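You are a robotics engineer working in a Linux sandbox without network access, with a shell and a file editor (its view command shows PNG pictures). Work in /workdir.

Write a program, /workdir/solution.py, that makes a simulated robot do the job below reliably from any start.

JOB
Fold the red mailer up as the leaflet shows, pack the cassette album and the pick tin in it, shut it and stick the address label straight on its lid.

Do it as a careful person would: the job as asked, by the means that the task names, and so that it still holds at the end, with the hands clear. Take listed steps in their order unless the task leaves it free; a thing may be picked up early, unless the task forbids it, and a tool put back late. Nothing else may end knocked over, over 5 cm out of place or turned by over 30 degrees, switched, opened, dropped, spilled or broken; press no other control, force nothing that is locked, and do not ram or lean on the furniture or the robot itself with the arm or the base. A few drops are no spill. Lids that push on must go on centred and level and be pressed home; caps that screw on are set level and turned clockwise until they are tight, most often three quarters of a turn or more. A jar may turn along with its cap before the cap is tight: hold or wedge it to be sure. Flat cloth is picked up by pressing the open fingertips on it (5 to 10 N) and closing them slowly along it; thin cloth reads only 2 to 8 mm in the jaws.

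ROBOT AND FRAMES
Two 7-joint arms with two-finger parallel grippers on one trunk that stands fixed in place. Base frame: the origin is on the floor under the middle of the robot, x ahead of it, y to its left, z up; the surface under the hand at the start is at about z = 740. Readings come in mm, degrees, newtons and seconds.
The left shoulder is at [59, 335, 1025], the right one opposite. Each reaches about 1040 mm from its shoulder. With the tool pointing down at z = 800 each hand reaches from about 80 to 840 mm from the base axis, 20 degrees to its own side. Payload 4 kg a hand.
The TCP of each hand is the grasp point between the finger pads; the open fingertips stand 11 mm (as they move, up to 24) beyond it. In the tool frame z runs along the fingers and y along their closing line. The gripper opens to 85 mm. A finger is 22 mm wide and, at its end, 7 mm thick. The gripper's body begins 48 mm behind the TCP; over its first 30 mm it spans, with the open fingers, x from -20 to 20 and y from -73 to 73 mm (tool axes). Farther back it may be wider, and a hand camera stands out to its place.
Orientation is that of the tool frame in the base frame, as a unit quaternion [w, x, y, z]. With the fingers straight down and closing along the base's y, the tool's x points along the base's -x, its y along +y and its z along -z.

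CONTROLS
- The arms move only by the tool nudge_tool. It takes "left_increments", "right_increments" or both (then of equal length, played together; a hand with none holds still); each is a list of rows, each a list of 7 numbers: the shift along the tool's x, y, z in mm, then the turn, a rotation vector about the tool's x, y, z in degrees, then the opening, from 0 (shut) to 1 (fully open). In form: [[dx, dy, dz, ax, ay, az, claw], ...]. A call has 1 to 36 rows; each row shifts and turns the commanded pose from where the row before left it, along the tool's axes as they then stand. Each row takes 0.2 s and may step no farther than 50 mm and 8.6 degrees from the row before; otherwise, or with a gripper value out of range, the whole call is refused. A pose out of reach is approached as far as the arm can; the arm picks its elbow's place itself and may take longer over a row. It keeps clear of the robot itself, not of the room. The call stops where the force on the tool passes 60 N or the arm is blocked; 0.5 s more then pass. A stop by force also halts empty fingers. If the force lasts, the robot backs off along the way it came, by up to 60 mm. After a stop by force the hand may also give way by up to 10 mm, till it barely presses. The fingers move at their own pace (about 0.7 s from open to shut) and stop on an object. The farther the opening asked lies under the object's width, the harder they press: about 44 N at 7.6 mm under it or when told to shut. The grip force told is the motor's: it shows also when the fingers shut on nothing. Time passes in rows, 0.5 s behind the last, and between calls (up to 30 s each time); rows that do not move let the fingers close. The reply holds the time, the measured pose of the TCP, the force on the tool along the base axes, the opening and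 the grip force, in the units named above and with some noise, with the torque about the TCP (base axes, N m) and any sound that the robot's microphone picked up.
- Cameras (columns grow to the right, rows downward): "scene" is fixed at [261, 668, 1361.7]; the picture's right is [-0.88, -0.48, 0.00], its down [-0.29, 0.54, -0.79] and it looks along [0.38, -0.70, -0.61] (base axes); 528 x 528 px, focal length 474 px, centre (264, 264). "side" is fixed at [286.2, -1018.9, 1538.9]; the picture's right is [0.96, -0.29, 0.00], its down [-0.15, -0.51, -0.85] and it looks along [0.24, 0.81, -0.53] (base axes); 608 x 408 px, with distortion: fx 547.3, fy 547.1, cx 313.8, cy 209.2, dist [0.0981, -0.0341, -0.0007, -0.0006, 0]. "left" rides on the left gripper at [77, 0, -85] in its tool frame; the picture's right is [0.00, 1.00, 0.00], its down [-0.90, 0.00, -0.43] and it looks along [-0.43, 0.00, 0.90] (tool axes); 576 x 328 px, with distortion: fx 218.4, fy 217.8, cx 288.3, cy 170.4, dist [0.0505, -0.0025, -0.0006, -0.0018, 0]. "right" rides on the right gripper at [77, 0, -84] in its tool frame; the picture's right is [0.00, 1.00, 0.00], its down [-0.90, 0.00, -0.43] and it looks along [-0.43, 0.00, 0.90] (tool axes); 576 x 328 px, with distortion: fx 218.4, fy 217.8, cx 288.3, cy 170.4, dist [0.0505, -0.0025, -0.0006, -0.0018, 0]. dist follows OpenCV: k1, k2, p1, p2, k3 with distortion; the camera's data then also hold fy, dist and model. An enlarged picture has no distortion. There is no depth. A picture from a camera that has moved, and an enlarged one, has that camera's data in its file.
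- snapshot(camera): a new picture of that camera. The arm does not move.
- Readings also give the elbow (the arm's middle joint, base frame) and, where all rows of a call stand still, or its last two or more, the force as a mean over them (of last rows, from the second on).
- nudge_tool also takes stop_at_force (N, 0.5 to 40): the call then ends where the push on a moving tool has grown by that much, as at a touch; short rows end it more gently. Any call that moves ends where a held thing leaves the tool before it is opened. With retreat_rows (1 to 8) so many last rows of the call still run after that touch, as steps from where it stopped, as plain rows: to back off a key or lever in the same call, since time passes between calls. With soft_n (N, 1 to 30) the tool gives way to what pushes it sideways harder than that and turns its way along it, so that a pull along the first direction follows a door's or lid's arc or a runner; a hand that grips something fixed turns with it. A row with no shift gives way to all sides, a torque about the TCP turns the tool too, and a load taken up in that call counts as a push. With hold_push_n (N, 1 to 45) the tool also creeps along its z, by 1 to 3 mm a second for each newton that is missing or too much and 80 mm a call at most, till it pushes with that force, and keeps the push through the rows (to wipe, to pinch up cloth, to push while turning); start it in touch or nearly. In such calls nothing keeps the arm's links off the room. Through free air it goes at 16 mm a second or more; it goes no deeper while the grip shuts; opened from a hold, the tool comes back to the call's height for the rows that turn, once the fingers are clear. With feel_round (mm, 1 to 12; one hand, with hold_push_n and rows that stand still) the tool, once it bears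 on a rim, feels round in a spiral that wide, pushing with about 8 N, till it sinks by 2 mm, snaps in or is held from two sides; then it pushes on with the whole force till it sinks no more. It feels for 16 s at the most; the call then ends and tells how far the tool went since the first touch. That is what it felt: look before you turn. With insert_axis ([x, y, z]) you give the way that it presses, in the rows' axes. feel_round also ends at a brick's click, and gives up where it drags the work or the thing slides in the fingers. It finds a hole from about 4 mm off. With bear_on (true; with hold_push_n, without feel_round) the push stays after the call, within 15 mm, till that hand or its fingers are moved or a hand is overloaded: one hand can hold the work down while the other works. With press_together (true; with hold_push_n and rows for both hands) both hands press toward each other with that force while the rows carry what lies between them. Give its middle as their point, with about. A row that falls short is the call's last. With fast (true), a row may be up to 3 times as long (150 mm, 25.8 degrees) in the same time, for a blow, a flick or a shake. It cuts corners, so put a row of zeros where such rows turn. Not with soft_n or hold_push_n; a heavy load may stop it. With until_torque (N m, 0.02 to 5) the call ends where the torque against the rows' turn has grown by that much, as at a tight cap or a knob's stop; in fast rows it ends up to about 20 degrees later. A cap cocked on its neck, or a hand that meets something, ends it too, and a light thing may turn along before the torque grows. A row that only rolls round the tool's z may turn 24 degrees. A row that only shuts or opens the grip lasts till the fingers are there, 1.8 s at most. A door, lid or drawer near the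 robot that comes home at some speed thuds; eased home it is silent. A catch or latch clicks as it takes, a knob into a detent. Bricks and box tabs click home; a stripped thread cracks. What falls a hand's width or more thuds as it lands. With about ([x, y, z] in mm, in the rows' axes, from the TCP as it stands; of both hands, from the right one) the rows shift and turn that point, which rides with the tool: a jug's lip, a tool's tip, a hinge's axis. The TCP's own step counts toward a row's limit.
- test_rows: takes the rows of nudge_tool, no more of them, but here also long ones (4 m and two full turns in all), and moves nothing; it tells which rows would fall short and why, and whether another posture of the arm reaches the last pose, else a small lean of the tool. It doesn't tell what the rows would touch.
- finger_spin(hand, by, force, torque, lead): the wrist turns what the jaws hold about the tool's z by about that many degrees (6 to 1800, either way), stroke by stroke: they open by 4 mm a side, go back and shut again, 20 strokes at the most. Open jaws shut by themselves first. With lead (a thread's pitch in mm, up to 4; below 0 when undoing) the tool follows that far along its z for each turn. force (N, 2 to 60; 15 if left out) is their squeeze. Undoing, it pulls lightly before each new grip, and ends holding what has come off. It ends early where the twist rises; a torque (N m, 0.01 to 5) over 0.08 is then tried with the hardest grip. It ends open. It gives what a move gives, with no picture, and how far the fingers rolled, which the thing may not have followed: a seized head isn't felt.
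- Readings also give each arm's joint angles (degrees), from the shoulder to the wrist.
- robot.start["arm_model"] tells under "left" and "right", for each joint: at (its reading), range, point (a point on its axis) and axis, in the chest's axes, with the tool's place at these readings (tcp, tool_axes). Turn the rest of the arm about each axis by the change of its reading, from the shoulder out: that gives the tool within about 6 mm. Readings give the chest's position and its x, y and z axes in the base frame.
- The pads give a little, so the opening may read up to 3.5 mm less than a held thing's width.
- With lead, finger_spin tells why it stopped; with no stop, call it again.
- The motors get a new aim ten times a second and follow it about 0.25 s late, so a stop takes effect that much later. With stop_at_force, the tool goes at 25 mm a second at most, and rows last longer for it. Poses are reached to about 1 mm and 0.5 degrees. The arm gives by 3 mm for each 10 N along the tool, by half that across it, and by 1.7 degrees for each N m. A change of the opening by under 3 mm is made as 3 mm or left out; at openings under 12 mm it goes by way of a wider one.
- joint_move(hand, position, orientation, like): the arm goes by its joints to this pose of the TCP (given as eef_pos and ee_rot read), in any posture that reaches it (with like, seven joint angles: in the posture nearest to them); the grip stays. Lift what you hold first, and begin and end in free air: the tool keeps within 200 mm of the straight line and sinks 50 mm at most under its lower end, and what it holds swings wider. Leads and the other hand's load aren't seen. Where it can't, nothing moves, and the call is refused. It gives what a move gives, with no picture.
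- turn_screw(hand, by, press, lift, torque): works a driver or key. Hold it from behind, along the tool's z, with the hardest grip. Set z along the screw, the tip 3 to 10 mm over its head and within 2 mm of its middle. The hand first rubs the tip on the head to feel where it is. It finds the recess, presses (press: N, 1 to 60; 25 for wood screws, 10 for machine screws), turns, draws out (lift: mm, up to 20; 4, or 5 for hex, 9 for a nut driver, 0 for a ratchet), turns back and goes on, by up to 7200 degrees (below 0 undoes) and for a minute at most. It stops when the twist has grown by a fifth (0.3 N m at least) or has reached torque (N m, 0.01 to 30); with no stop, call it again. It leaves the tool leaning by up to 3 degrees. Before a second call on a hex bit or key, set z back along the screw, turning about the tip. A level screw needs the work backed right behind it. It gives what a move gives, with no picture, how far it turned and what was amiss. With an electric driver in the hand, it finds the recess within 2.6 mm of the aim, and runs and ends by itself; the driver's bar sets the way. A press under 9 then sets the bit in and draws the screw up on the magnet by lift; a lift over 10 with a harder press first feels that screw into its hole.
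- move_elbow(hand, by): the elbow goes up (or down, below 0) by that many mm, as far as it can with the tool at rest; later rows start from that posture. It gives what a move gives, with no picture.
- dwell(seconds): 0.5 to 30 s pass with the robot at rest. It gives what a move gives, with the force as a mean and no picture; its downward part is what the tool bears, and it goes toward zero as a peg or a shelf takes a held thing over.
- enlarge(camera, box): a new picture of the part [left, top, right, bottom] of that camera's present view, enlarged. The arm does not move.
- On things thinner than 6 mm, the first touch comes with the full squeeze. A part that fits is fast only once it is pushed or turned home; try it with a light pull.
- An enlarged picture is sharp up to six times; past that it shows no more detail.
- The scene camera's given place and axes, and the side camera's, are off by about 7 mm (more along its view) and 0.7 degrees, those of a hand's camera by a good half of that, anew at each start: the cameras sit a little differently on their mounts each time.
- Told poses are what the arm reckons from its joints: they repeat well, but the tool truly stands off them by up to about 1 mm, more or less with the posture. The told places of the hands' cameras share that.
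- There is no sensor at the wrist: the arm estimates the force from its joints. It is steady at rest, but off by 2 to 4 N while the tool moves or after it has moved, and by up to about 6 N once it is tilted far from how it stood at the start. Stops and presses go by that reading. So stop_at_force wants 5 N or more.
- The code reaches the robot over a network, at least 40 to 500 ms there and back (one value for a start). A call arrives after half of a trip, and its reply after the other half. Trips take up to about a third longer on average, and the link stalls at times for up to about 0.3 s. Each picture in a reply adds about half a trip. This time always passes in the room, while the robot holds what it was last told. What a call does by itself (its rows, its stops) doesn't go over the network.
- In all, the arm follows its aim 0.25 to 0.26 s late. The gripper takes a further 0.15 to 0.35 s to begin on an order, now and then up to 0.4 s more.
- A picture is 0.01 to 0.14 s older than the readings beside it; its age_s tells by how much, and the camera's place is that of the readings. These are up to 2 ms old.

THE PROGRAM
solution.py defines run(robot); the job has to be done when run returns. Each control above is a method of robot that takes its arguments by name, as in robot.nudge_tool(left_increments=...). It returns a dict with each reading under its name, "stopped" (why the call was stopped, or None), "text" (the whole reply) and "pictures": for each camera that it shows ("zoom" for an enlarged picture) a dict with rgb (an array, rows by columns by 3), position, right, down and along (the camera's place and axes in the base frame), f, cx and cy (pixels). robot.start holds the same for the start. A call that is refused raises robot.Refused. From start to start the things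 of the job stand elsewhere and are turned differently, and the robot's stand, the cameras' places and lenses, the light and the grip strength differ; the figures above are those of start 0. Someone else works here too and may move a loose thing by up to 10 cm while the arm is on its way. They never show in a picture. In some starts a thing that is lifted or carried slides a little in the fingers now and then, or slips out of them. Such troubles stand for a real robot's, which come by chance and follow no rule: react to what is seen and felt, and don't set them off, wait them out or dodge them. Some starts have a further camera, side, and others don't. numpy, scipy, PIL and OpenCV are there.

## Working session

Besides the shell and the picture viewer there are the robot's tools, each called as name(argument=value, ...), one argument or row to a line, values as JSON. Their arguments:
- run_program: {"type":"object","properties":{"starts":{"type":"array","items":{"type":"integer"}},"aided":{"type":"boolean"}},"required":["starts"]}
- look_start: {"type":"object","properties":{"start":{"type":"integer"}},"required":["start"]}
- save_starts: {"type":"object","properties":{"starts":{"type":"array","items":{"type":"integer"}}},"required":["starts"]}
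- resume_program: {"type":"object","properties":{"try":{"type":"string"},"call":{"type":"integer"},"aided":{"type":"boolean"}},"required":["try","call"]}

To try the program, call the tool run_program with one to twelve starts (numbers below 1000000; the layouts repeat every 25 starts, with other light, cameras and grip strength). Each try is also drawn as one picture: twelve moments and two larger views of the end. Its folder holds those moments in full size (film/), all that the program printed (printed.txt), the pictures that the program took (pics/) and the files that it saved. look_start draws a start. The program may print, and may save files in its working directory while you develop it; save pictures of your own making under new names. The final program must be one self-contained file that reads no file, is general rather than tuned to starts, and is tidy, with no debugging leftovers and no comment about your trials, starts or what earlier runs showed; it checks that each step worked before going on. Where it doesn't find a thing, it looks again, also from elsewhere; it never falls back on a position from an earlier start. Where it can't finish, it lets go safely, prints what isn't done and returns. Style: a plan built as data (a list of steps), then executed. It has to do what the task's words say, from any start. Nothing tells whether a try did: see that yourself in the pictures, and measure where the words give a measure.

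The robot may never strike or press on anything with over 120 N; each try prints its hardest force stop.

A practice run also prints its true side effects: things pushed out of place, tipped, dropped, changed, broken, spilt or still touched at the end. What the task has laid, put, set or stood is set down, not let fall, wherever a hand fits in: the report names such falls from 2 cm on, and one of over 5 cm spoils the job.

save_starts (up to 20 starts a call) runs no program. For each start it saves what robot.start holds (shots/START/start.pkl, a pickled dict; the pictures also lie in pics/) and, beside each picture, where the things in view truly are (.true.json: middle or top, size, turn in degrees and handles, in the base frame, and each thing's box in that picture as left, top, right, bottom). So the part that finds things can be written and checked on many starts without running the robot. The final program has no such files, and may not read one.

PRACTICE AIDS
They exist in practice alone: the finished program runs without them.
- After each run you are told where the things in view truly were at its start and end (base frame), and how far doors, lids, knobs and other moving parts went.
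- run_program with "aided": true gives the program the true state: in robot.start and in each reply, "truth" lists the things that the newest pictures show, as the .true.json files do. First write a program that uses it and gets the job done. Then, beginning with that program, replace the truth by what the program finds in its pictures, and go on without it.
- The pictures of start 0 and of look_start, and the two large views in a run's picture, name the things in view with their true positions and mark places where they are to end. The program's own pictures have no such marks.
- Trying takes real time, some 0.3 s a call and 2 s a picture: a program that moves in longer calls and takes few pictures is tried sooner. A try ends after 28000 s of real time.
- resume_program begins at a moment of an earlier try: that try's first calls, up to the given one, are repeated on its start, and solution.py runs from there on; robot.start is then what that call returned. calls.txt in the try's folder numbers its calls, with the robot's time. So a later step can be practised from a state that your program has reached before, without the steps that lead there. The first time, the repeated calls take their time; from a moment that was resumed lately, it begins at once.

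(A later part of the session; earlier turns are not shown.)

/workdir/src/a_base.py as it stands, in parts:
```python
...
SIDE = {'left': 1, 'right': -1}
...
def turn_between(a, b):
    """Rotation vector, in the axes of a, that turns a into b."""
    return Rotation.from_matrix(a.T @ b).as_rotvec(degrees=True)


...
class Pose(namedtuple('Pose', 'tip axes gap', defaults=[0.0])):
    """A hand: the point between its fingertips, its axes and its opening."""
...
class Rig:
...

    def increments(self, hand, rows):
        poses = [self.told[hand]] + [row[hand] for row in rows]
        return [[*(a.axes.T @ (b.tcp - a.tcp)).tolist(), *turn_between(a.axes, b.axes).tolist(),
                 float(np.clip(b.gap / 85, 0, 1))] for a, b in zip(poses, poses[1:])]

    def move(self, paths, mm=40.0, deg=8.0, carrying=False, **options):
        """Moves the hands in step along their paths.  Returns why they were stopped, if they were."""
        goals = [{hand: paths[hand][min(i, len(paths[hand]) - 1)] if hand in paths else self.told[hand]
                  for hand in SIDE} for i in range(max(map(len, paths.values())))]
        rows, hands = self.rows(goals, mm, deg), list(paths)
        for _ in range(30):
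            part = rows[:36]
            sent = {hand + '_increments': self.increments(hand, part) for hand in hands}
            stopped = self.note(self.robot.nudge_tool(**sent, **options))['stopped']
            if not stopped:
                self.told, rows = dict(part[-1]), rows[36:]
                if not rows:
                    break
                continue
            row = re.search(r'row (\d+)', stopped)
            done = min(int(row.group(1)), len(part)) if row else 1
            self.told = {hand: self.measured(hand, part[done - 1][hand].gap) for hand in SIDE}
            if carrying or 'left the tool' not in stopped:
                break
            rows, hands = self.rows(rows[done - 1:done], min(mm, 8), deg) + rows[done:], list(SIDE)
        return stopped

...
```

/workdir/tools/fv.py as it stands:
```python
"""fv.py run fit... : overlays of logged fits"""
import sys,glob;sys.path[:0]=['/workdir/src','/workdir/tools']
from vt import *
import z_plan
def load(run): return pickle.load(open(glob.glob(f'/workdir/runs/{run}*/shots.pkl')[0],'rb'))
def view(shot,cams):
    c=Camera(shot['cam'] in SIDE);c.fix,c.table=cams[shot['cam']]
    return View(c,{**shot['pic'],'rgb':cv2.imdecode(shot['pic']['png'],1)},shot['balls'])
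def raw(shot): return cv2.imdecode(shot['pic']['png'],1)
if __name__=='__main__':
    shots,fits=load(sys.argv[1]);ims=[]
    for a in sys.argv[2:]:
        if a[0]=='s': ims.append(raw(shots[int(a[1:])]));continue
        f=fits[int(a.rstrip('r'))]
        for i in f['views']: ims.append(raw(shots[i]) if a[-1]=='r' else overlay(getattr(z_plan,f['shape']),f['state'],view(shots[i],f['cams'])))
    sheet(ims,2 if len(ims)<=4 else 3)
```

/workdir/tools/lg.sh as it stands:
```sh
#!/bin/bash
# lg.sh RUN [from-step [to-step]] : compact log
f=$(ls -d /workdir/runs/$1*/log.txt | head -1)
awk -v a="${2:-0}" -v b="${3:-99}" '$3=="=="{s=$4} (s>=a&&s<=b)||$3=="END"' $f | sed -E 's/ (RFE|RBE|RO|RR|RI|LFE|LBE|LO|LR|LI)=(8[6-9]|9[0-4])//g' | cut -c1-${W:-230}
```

resume_program(
  try="076_start8",
  call=346,
  aided=true,
)

```text
start 8: the program ran to its end; ended at 1081 s after 56 calls; force stops 0; side effects: none; picture: runs/077_start8/film.png
truly, at the start (base frame, mm): red mailer middle [601.0, 23.0, 741.0], turned -89.0 degrees; cassette album middle [824.0, 297.0, 774.0], turned -81.0 degrees; red mailer inside top [605.0, 23.0, 743.0], turned -89.0 degrees; pick tin middle [722.0, 261.0, 750.0], turned -66.0 degrees; address label middle [732.0, -233.0, 816.0], turned -115.0 degrees; red mailer right inner wall middle [604.0, -148.0, 741.0], turned to 0.0 degrees (shut 90.0, open 0.0); red mailer right front ear middle [525.0, -87.0, 741.0], turned to -0.0 degrees (shut 90.0, open 0.0); red mailer right wall top middle [603.0, -120.0, 741.0], turned to 0.0 degrees (shut 90.0, open 0.0); red mailer right outer wall middle [603.0, -91.0, 741.0], turned to -0.0 degrees (shut 90.0, open 0.0); red mailer right back ear middle [681.0, -85.0, 741.0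], turned to 0.0 degrees (shut 90.0, open 0.0); red mailer front wall middle [522.0, 22.0, 741.0], turned to 0.0 degrees (shut 90.0, open 0.0); red mailer left front ear middle [522.0, 130.0, 741.0], turned to -0.0 degrees (shut 90.0, open 0.0); red mailer left inner wall middle [599.0, 194.0, 741.0], turned to 0.0 degrees (shut 90.0, open 0.0); red mailer left wall top middle [599.0, 166.0, 741.0], turned to 0.0 degrees (shut 90.0, open 0.0); red mailer left outer wall middle [600.0, 137.0, 741.0], turned to -0.0 degrees (shut 90.0, open 0.0); label feeder middle [780.0, -256.0, 777.0], turned -115.0 degrees
truly, at the end (base frame, mm): red mailer middle [561.0, -1.0, 741.0], turned -85.0 degrees; address label middle [567.0, -4.0, 792.0], turned -86.0 degrees; red mailer left wall top middle [554.0, 84.0, 793.0], turned to 89.7 degrees (shut 90.0, open 0.0); red mailer right wall top middle [568.0, -86.0, 793.0], turned to 88.6 degrees (shut 90.0, open 0.0); red mailer right front ear middle [536.0, -88.0, 767.0], turned to 89.4 degrees (shut 90.0, open 0.0); red mailer left front ear middle [522.0, 81.0, 767.0], turned to 89.4 degrees (shut 90.0, open 0.0); red mailer left outer wall middle [553.0, 87.0, 767.0], turned to 89.4 degrees (shut 90.0, open 0.0); red mailer left inner wall middle [554.0, 80.0, 768.0], turned to 89.5 degrees (shut 90.0, open 0.0); red mailer right outer wall middle [568.0, -89.0, 767.0], turned to 89.4 degrees (shut 90.0, open 0.0); red mailer left lid wing middle [561.0, 72.0, 772.0], turned to 103.3 degrees (shut 90.0, open 0.0); red mailer right inner wall middle [568.0, -82.0, 768.0], turned to 90.6 degrees (shut 90.0, open 0.0); red mailer right lid wing middle [574.0, -77.0, 772.0], turned to 88.7 degrees (shut 90.0, open 0.0);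 red mailer front wall middle [505.0, -6.0, 767.0], turned to 86.4 degrees (shut 90.0, open 0.0); red mailer tuck flap middle [513.0, -5.0, 766.0], turned to 80.0 degrees (shut 90.0, open 0.0); red mailer lid middle [568.0, 0.0, 790.0], turned to 98.3 degrees (shut 90.0, open 0.0); label feeder middle [780.0, -256.0, 777.0], turned -115.0 degrees
truly, parts that move: red mailer right inner wall turns from 90 (shut) to 0 (open) degrees: 0 at the start, 0 to 90.6 on the way, 90.6 at the end; red mailer right front ear turns from 90 (shut) to 0 (open) degrees: -0 at the start, -0 to 89.7 on the way, 89.4 at the end; red mailer right wall top turns from 90 (shut) to 0 (open) degrees: 0 at the start, 0 to 88.6 on the way, 88.6 at the end; red mailer right outer wall turns from 90 (shut) to 0 (open) degrees: -0 at the start, -0 to 90.2 on the way, 89.4 at the end; red mailer right back ear turns from 90 (shut) to 0 (open) degrees: 0 at the start, 0 to 0 on the way, 0 at the end; red mailer front wall turns from 90 (shut) to 0 (open) degrees: 0 at the start, 0 to 86.4 on the way, 86.4 at the end; red mailer left front ear turns from 90 (shut) to 0 (open) degrees: -0 at the start, -0 to 89.4 on the way, 89.4 at the end; red mailer left inner wall turns from 90 (shut) to 0 (open) degrees: 0 at the start, 0 to 89.5 on the way, 89.5 at the end
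all done 1080s real 163s
```

```bash
cd /workdir; tools/lg.sh 077 | sed -E 's/ (TF|LW|RW|FW|BW)=[0-9]+ / /g'
```

```text
347 946s == 21 stick the label on the lid
351 952s   FIT0 stick_label:1589 MAILER x=562.0(+1.0) y=-1.2(-2.2) yaw=5.3(+0.3) BW=85.3(+1.3) L=95.5(-0.0) m=0.92 n=411 0.1s
353 957s stick_label:1591 r[-17,-29,99] F[3,1,4] e1 g0.4 T(561,1,5) BW=84 L=96 LW=103 label[565, -1, 824] y6 t25  
357 962s   FIT1 stick_label:1592 LABEL x=565.8 y=-0.7 yaw=5.8 z=85.1 slope=20.2 m=0.85 n=124 label[566, -1, 824] y6 t24 0.0s
359 968s stick_label:1596 r[-17,-30,71] F[2,1,4] e2 g0.4 T(561,1,5) BW=84 L=95 LW=103 label[567, 0, 804] y5 t12  
360 970s stick_label:1597 l[3,35,71] F[-1,1,-2] e1 g0.0 T(561,1,5) BW=84 L=95 LW=103 label[567, 0, 804] y5 t12  
361 972s stick_label:1598 l[3,34,53] F[-3,-1,6] e5 g0.0 T(561,1,5) BW=84 L=98 LW=103 label[567, 0, 803] y4 t25  
362 973s stick_label:1599 r[-16,-31,68] F[5,3,3] e1 g0.4 T(561,1,5) BW=84 L=98 LW=103 label[567, 0, 802] y5 t19  
363 976s stick_label:1600 l[6,14,53] F[-3,4,7] e6 g0.0 T(561,0,5) BW=84 L=98 LW=103 label[567, -1, 802] y4 t17  
364 978s stick_label:1601 r[-18,-29,71] F[4,1,5] e3 g11.0 T(561,0,5) BW=84 L=98 LW=103 label[566, -1, 804] y4 t10  
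365 982s stick_label:1602 r[-29,-73,78] F[2,1,1] e2 g12.2 T(561,-1,5) BW=84 L=98 LW=103 label[567, -4, 793] y4 t5  
366 984s stick_label:1603 r[-46,-134,129] F[2,-1,1] e1 g12.2 T(561,-1,5) BW=84 L=98 LW=103 label[567, -4, 793] y4 t5  
367 986s stick_label:1604 l[3,11,65] F[0,0,-2] e2 g0.0 T(561,-1,5) BW=84 L=98 LW=103 label[567, -4, 792] y4 t2  
368 987s stick_label:1605 l[3,59,126] F[3,-1,-3] e2 g0.0 T(561,-1,5) BW=84 L=98 LW=103 label[567, -4, 792] y4 t2  
369 988s == 22 smooth the label down
373 994s   FIT2 smooth_label:1610 MAILER x=562.3(+1.3) y=-2.9(-1.9) yaw=5.2(+0.2) BW=85.2(+1.2) L=96.0(-2.5) m=0.92 n=406 0.1s
375 1003s smooth_label:1613 r[-1,-82,67] F[3,1,1] e1 g0.0 T(561,-1,5) BW=84 L=98 LW=103 label[567, -4, 792] y4 t2  
376 1005s smooth_label:1614 r[0,-81,56] F[0,0,11] e6 g0.0 T(561,-1,5) BW=84 L=98 LW=103 label[567, -4, 792] y4 t2  
378 1009s smooth_label:1617 l[3,38,65] F[0,-1,-2] e3 g0.0 T(561,-1,5) BW=84 L=98 LW=103 label[567, -4, 792] y4 t2  
379 1016s smooth_label:1618 l[3,-44,65] F[-2,-1,-3] e3 g0.0 T(561,-1,5) BW=84 L=98 LW=103 label[567, -4, 792] y4 t2  
380 1018s smooth_label:1617 l[-17,38,65] F[-2,0,-3] e2 g0.0 T(561,-1,5) BW=84 L=98 LW=103 label[567, -4, 792] y4 t2  
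381 1024s smooth_label:1618 l[-17,-45,65] F[0,-1,-3] e4 g0.0 T(561,-1,5) BW=84 L=98 LW=103 label[567, -4, 792] y4 t2  
382 1027s smooth_label:1617 l[22,36,65] F[1,-2,-2] e4 g0.0 T(561,-1,5) BW=84 L=98 LW=103 label[567, -4, 792] y4 t2  
383 1033s smooth_label:1618 l[23,-47,65] F[-1,0,-1] e5 g0.0 T(561,-1,5) BW=84 L=98 LW=103 label[567, -4, 792] y4 t2  
384 1036s smooth_label:1619 l[3,35,126] F[0,-2,-2] e5 g0.0 T(561,-1,5) BW=84 L=98 LW=103 label[567, -4, 792] y4 t2  
385 1038s smooth_label:1620 r[-1,-81,67] F[3,1,0] e1 g0.0 T(561,-1,5) BW=84 L=98 LW=103 label[567, -4, 792] y4 t2  
386 1039s smooth_label:1621 r[-1,-146,136] F[2,2,1] e1 g0.0 T(561,-1,5) BW=84 L=98 LW=103 label[567, -4, 792] y4 t2  
390 1044s   FIT3 smooth_label:1622 MAILER x=563.1(+2.1) y=-1.8(-0.8) yaw=5.0(+0.0) BW=86.2(+2.2) L=96.2(-2.1) m=0.87 n=391 0.1s
394 1052s   FIT4 smooth_label:1623 LABEL x=566.9 y=-3.7 yaw=3.9 z=53.8 slope=-0.7 m=0.98 n=148 label[567, -4, 792] y4 t2 0.0s
395 1054s == 23 take the hands away
397 1065s swing left [-58, 46, -100, 92, 34, 87, 139] 
400 1078s swing right [-58, 45, -100, 92, -147, -86, -40] 
402 1080s END all done T(561,-1,5) L=98 LW=103 cassette(old)[553, -2, 751] y5 t90 tin(old)[556, 0, 770] y5 t0 label[567, -4, 792] y4 t2
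```

```bash
cd /workdir; cat > tools/drift.py <<'E'
import sys,glob,pickle;sys.path[:0]=['/workdir/src']
from a_base import *
np.set_printoptions(precision=1,suppress=True)
for r in sys.argv[1:]:
  for f in sorted(glob.glob(f'/workdir/runs/{r}*/state*.pkl')):
    d=pickle.load(open(f,'rb'));o=[]
    for h in SIDE:
        p=Pose(*d['told'][h]);w,x,y,z=d['reply'][h+'_ee_rot'];R=Rotation.from_quat([x,y,z,w]).as_matrix()
        o.append(f"{h[0]} {np.array(d['reply'][h+'_eef_pos'])-p.tcp} {np.linalg.norm(turn_between(p.axes,R)):.1f}deg F{np.array(d['reply'][h+'_ft_force'])}")
    print(r,d['index'],*o)
E
python3 tools/drift.py 069 072 075 077
```

```text
069 1 l [0.3 0.8 0.3] 0.2deg F[ 1.1  1.4 -0.8] r [-0.  -1.2  0.5] 0.2deg F[-0.7 -2.2  0.6]
069 2 l [-1.4  0.1 -1.5] 0.1deg F[ 0.4  2.2 -2.4] r [ 1.6  0.8 -0.4] 0.1deg F[ 1.  -0.7  0.5]
069 3 l [-1.2  0.2 -0.8] 0.3deg F[-1.5 -0.4 -0.9] r [ 2.6 -0.2  0.3] 0.2deg F[ 0.5 -0.8  0.6]
072 11 l [-0.7  0.3  0.1] 0.3deg F[-0.2  1.6 -2.6] r [0.8 1.5 2.4] 0.4deg F[ 1.5 -0.3  6.7]
072 12 l [ 0.2 -0.  -0.2] 0.3deg F[ 0.5  1.6 -1.8] r [-0.4  0.1  2.4] 0.4deg F[0.8 0.9 5. ]
072 13 l [ 0.7 -0.1  0.8] 0.3deg F[ 1.1  1.6 -1.7] r [-0.3 -0.3 -0.5] 0.3deg F[ 2.   0.  -0.4]
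072 14 l [-1.4  0.5 -0.2] 0.3deg F[-1.1  1.5 -1.4] r [-0.7  0.1 -0.2] 0.2deg F[1.6 0.6 1. ]
072 15 l [-0.7 -0.9 -1.7] 0.2deg F[-0.1  0.1 -2.3] r [-0.5  0.  -0.1] 0.2deg F[0.6 0.4 1.9]
072 16 l [-1.  -0.9 -0.1] 0.2deg F[ 0.1 -2.6 -1.9] r [-0.4  0.2 -0.1] 0.2deg F[ 2.1 -0.4  0.4]
075 16 l [-1.2 -1.  -0.3] 0.2deg F[ 0.1 -2.6 -2. ] r [-0.6 -0.2 -0.5] 0.2deg F[ 2.1 -0.4  0.4]
075 17 l [-1.9 -0.6 -0.8] 0.2deg F[-1.9 -1.1 -1.2] r [ 0.5 -0.5  0.6] 0.2deg F[2.8 1.3 2.6]
075 18 l [-0.9 -0.1  0.3] 0.2deg F[1.1 1.9 0.2] r [ 0.2 -0.5 -0. ] 0.2deg F[2.9 1.3 2. ]
075 19 l [-0.9 -0.   0.4] 0.2deg F[1.8 2.7 0.3] r [-1.3 -0.9 -0.5] 0.3deg F[2.  1.8 0.4]
075 20 l [-0.5 -0.7  0. ] 0.2deg F[-0.2  0.2 -1.9] r [-0.1 -1.2  0.8] 0.2deg F[ 1.1 -1.4  0.3]
075 21 l [-0.4 -0.5  0. ] 0.2deg F[-0.2 -1.5 -1.4] r [-0.2  0.4  0.7] 0.2deg F[0.6 0.1 1.5]
075 22 l [-0.4 -1.   0.1] 0.3deg F[-0.6 -1.  -1.4] r [0.1 0.  0.1] 0.3deg F[1.  0.8 1.1]
075 23 l [0.1 0.2 0.7] 0.3deg F[-1.9 -1.3 -2.4] r [ 0.1 -0.1  0.1] 0.3deg F[1.1 0.3 1.5]
077 21 l [ 0.2 -0.3  0.2] 0.3deg F[ 0.6 -1.1 -1.3] r [-0.5 -0.2  0.1] 0.3deg F[ 1.4 -2.1  2.1]
077 22 l [-0.8 -1.3  0. ] 0.1deg F[ 3.  -1.3 -3.1] r [0.2 0.8 0.6] 0.3deg F[ 2.3 -0.6  1. ]
077 23 l [-0.4 -4.1  0.8] 0.3deg F[ 0.1 -0.5 -2. ] r [-0.1  0.2  0.5] 0.2deg F[1.5 0.5 0. ]
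077 24 l [ 0.  -0.1  0.2] 0.2deg F[ 0.4 -1.4 -3. ] r [0.2 0.2 0.3] 0.2deg F[2.2 0.  2. ]
```

View /workdir/runs/077_start8/film.png

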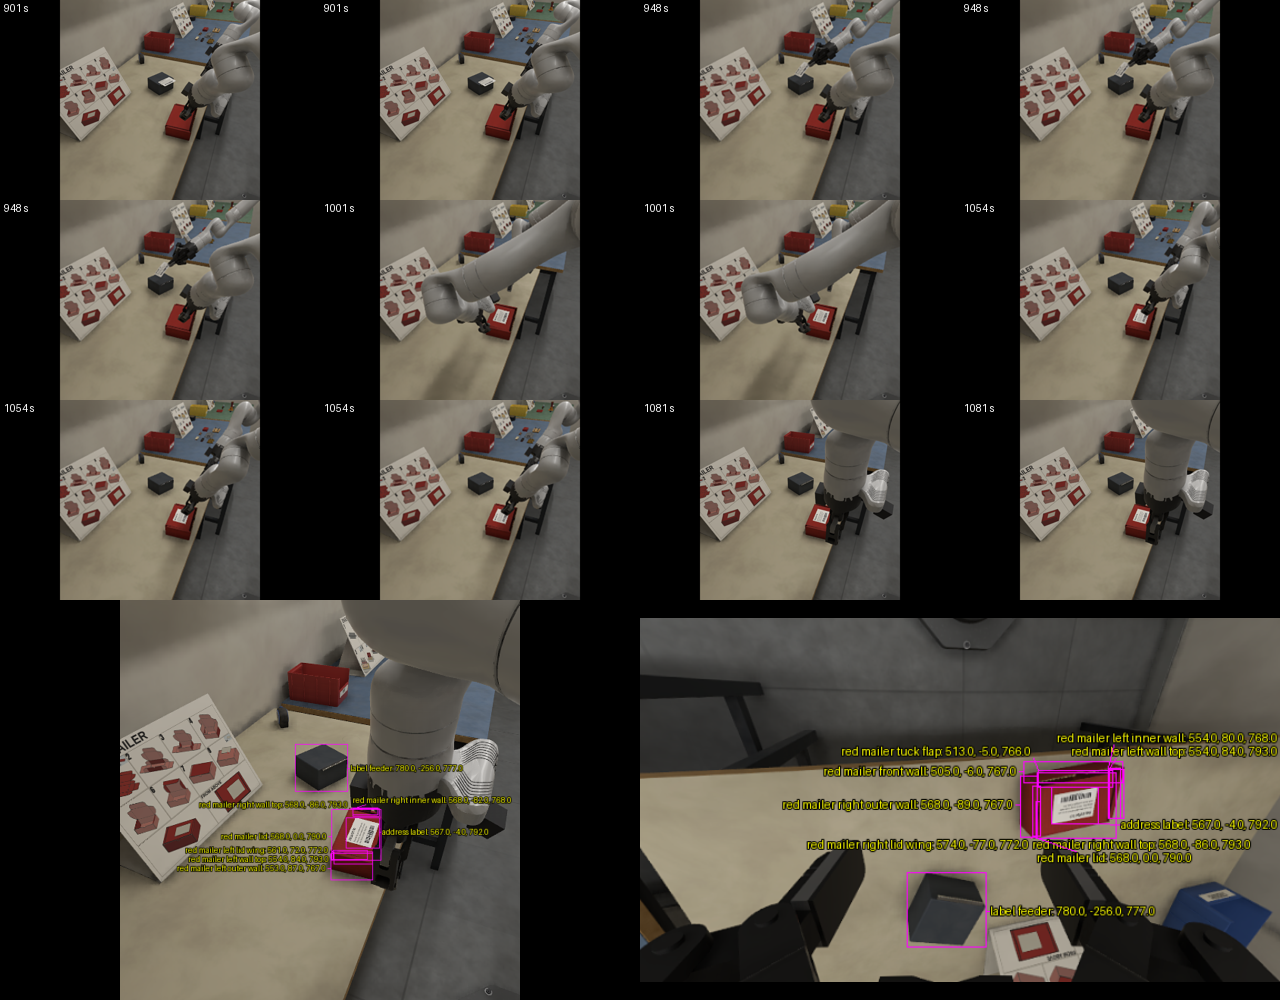

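```bash
cd /workdir; cat > solution.py <<'E'
import numpy as np
def run(robot):
    def show(r,tag): print(tag,r['right_eef_pos'],r['right_ee_rot'],r['right_finger_gap'])
    show(robot.start,'start')
    for k in range(3):
        show(robot.nudge_tool(right_increments=[[0,1.04,0,0,0,0,1]]*30+[[0,-31.2,0,0,0,0,1]]),'1.04')
    for k in range(3):
        show(robot.nudge_tool(right_increments=[[0,1.004,0,0,0,0.24,1]]*30+[[0,0,0,0,0,-7.2,1]]),'rot')
E
```

```text
(no output)
```

run_program(
  starts=[8],
  aided=true,
)

```text
start 8: the program ran to its end; ended at 43 s after 6 calls; force stops 0; side effects: none; picture: runs/078_start8/film.png
truly, at the start (base frame, mm): red mailer middle [601.0, 23.0, 741.0], turned -89.0 degrees; cassette album middle [824.0, 297.0, 774.0], turned -81.0 degrees; red mailer inside top [605.0, 23.0, 743.0], turned -89.0 degrees; pick tin middle [722.0, 261.0, 750.0], turned -66.0 degrees; address label middle [732.0, -233.0, 816.0], turned -115.0 degrees; red mailer right inner wall middle [604.0, -148.0, 741.0], turned to 0.0 degrees (shut 90.0, open 0.0); red mailer right front ear middle [525.0, -87.0, 741.0], turned to -0.0 degrees (shut 90.0, open 0.0); red mailer right wall top middle [603.0, -120.0, 741.0], turned to 0.0 degrees (shut 90.0, open 0.0); red mailer right outer wall middle [603.0, -91.0, 741.0], turned to -0.0 degrees (shut 90.0, open 0.0); red mailer right back ear middle [681.0, -85.0, 741.0], turned to 0.0 degrees (shut 90.0, open 0.0); red mailer front wall middle [522.0, 22.0, 741.0], turned to 0.0 degrees (shut 90.0, open 0.0); red mailer left front ear middle [522.0, 130.0, 741.0], turned to -0.0 degrees (shut 90.0, open 0.0); red mailer left inner wall middle [599.0, 194.0, 741.0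], turned to 0.0 degrees (shut 90.0, open 0.0); red mailer left wall top middle [599.0, 166.0, 741.0], turned to 0.0 degrees (shut 90.0, open 0.0); red mailer left outer wall middle [600.0, 137.0, 741.0], turned to -0.0 degrees (shut 90.0, open 0.0); label feeder middle [780.0, -256.0, 777.0], turned -115.0 degrees
truly, at the end (base frame, mm): red mailer middle [601.0, 23.0, 741.0], turned -89.0 degrees; cassette album middle [824.0, 297.0, 774.0], turned -81.0 degrees; red mailer inside top [605.0, 23.0, 743.0], turned -89.0 degrees; pick tin middle [722.0, 261.0, 750.0], turned -66.0 degrees; address label middle [732.0, -233.0, 816.0], turned -115.0 degrees; red mailer right front ear middle [525.0, -87.0, 741.0], turned to -0.0 degrees (shut 90.0, open 0.0); red mailer right outer wall middle [603.0, -91.0, 741.0], turned to -0.0 degrees (shut 90.0, open 0.0); red mailer right wall top middle [603.0, -120.0, 741.0], turned to 0.0 degrees (shut 90.0, open 0.0); red mailer right inner wall middle [604.0, -148.0, 741.0], turned to 0.0 degrees (shut 90.0, open 0.0); red mailer front wall middle [522.0, 22.0, 741.0], turned to 0.0 degrees (shut 90.0, open 0.0); red mailer right back ear middle [681.0, -85.0, 741.0], turned to 0.0 degrees (shut 90.0, open 0.0); red mailer back wall middle [681.0, 24.0, 741.0], turned to -0.0 degrees (shut 90.0, open 0.0); red mailer left front ear middle [522.0, 130.0, 741.0], turned to -0.0 degrees (shut 90.0, open 0.0); red mailer left inner wall middle [599.0, 194.0, 741.0], turned to 0.0 degrees (shut 90.0, open 0.0); red mailer left wall top middle [599.0, 166.0, 741.0], turned to 0.0 degrees (shut 90.0, open 0.0); red mailer left outer wall middle [600.0, 137.0, 741.0], turned to -0.0 degrees (shut 90.0, open 0.0)
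truly, parts that move: red mailer right inner wall turns from 90 (shut) to 0 (open) degrees: 0 at the start, 0 to 0 on the way, 0 at the end; red mailer right front ear turns from 90 (shut) to 0 (open) degrees: -0 at the start, -0 to -0 on the way, -0 at the end; red mailer right wall top turns from 90 (shut) to 0 (open) degrees: 0 at the start, 0 to 0 on the way, 0 at the end; red mailer right outer wall turns from 90 (shut) to 0 (open) degrees: -0 at the start, -0 to -0 on the way, -0 at the end; red mailer right back ear turns from 90 (shut) to 0 (open) degrees: 0 at the start, 0 to 0 on the way, 0 at the end; red mailer front wall turns from 90 (shut) to 0 (open) degrees: 0 at the start, 0 to 0 on the way, 0 at the end; red mailer left front ear turns from 90 (shut) to 0 (open) degrees: -0 at the start, -0 to -0 on the way, -0 at the end; red mailer left inner wall turns from 90 (shut) to 0 (open) degrees: 0 at the start, 0 to 0 on the way, 0 at the end
start [510.7, -186.2, 1000.3] [0.0, 0.0, 1.0, 0.0] 85.1
1.04 [510.8, -187.2, 1000.2] [0.001, -0.001, 1.0, 0.001] 85.1
1.04 [510.4, -187.8, 1000.4] [0.001, -0.001, 1.0, 0.001] 85.1
1.04 [510.3, -189.0, 1000.2] [0.001, -0.001, 1.0, 0.001] 85.1
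rot [512.1, -159.7, 1000.5] [0.0, -0.002, 1.0, -0.001] 85.1
rot [514.1, -129.9, 1000.7] [0.0, 0.0, 1.0, -0.002] 85.1
rot [516.1, -100.2, 999.9] [0.0, 0.001, 1.0, -0.002] 85.1
```

```bash
cd /workdir; python3 - <<'E'
p='src/a_base.py';s=open(p).read()
a=s.index("    def increments(self, hand, rows):");b=s.index("    def move(self, paths, mm=40.0")
s=s[:a]+'''    def increments(self, hand, rows):
        """The rows as the robot takes them: it rounds shifts to 0.1 mm, so each makes up for the one before."""
        poses = [self.told[hand]] + [row[hand] for row in rows]
        at, increments = poses[0].tcp, []
        for a, b in zip(poses, poses[1:]):
            shift = np.round(a.axes.T @ (b.tcp - at), 1)
            at = at + a.axes @ shift
            increments.append([*shift.tolist(), *turn_between(a.axes, b.axes).tolist(), float(np.clip(b.gap / 85, 0, 1))])
        return increments

'''+s[b:]
open(p,'w').write(s)
E
python3 tools/fv.py 072 7 11
```

```text
(no output)
```

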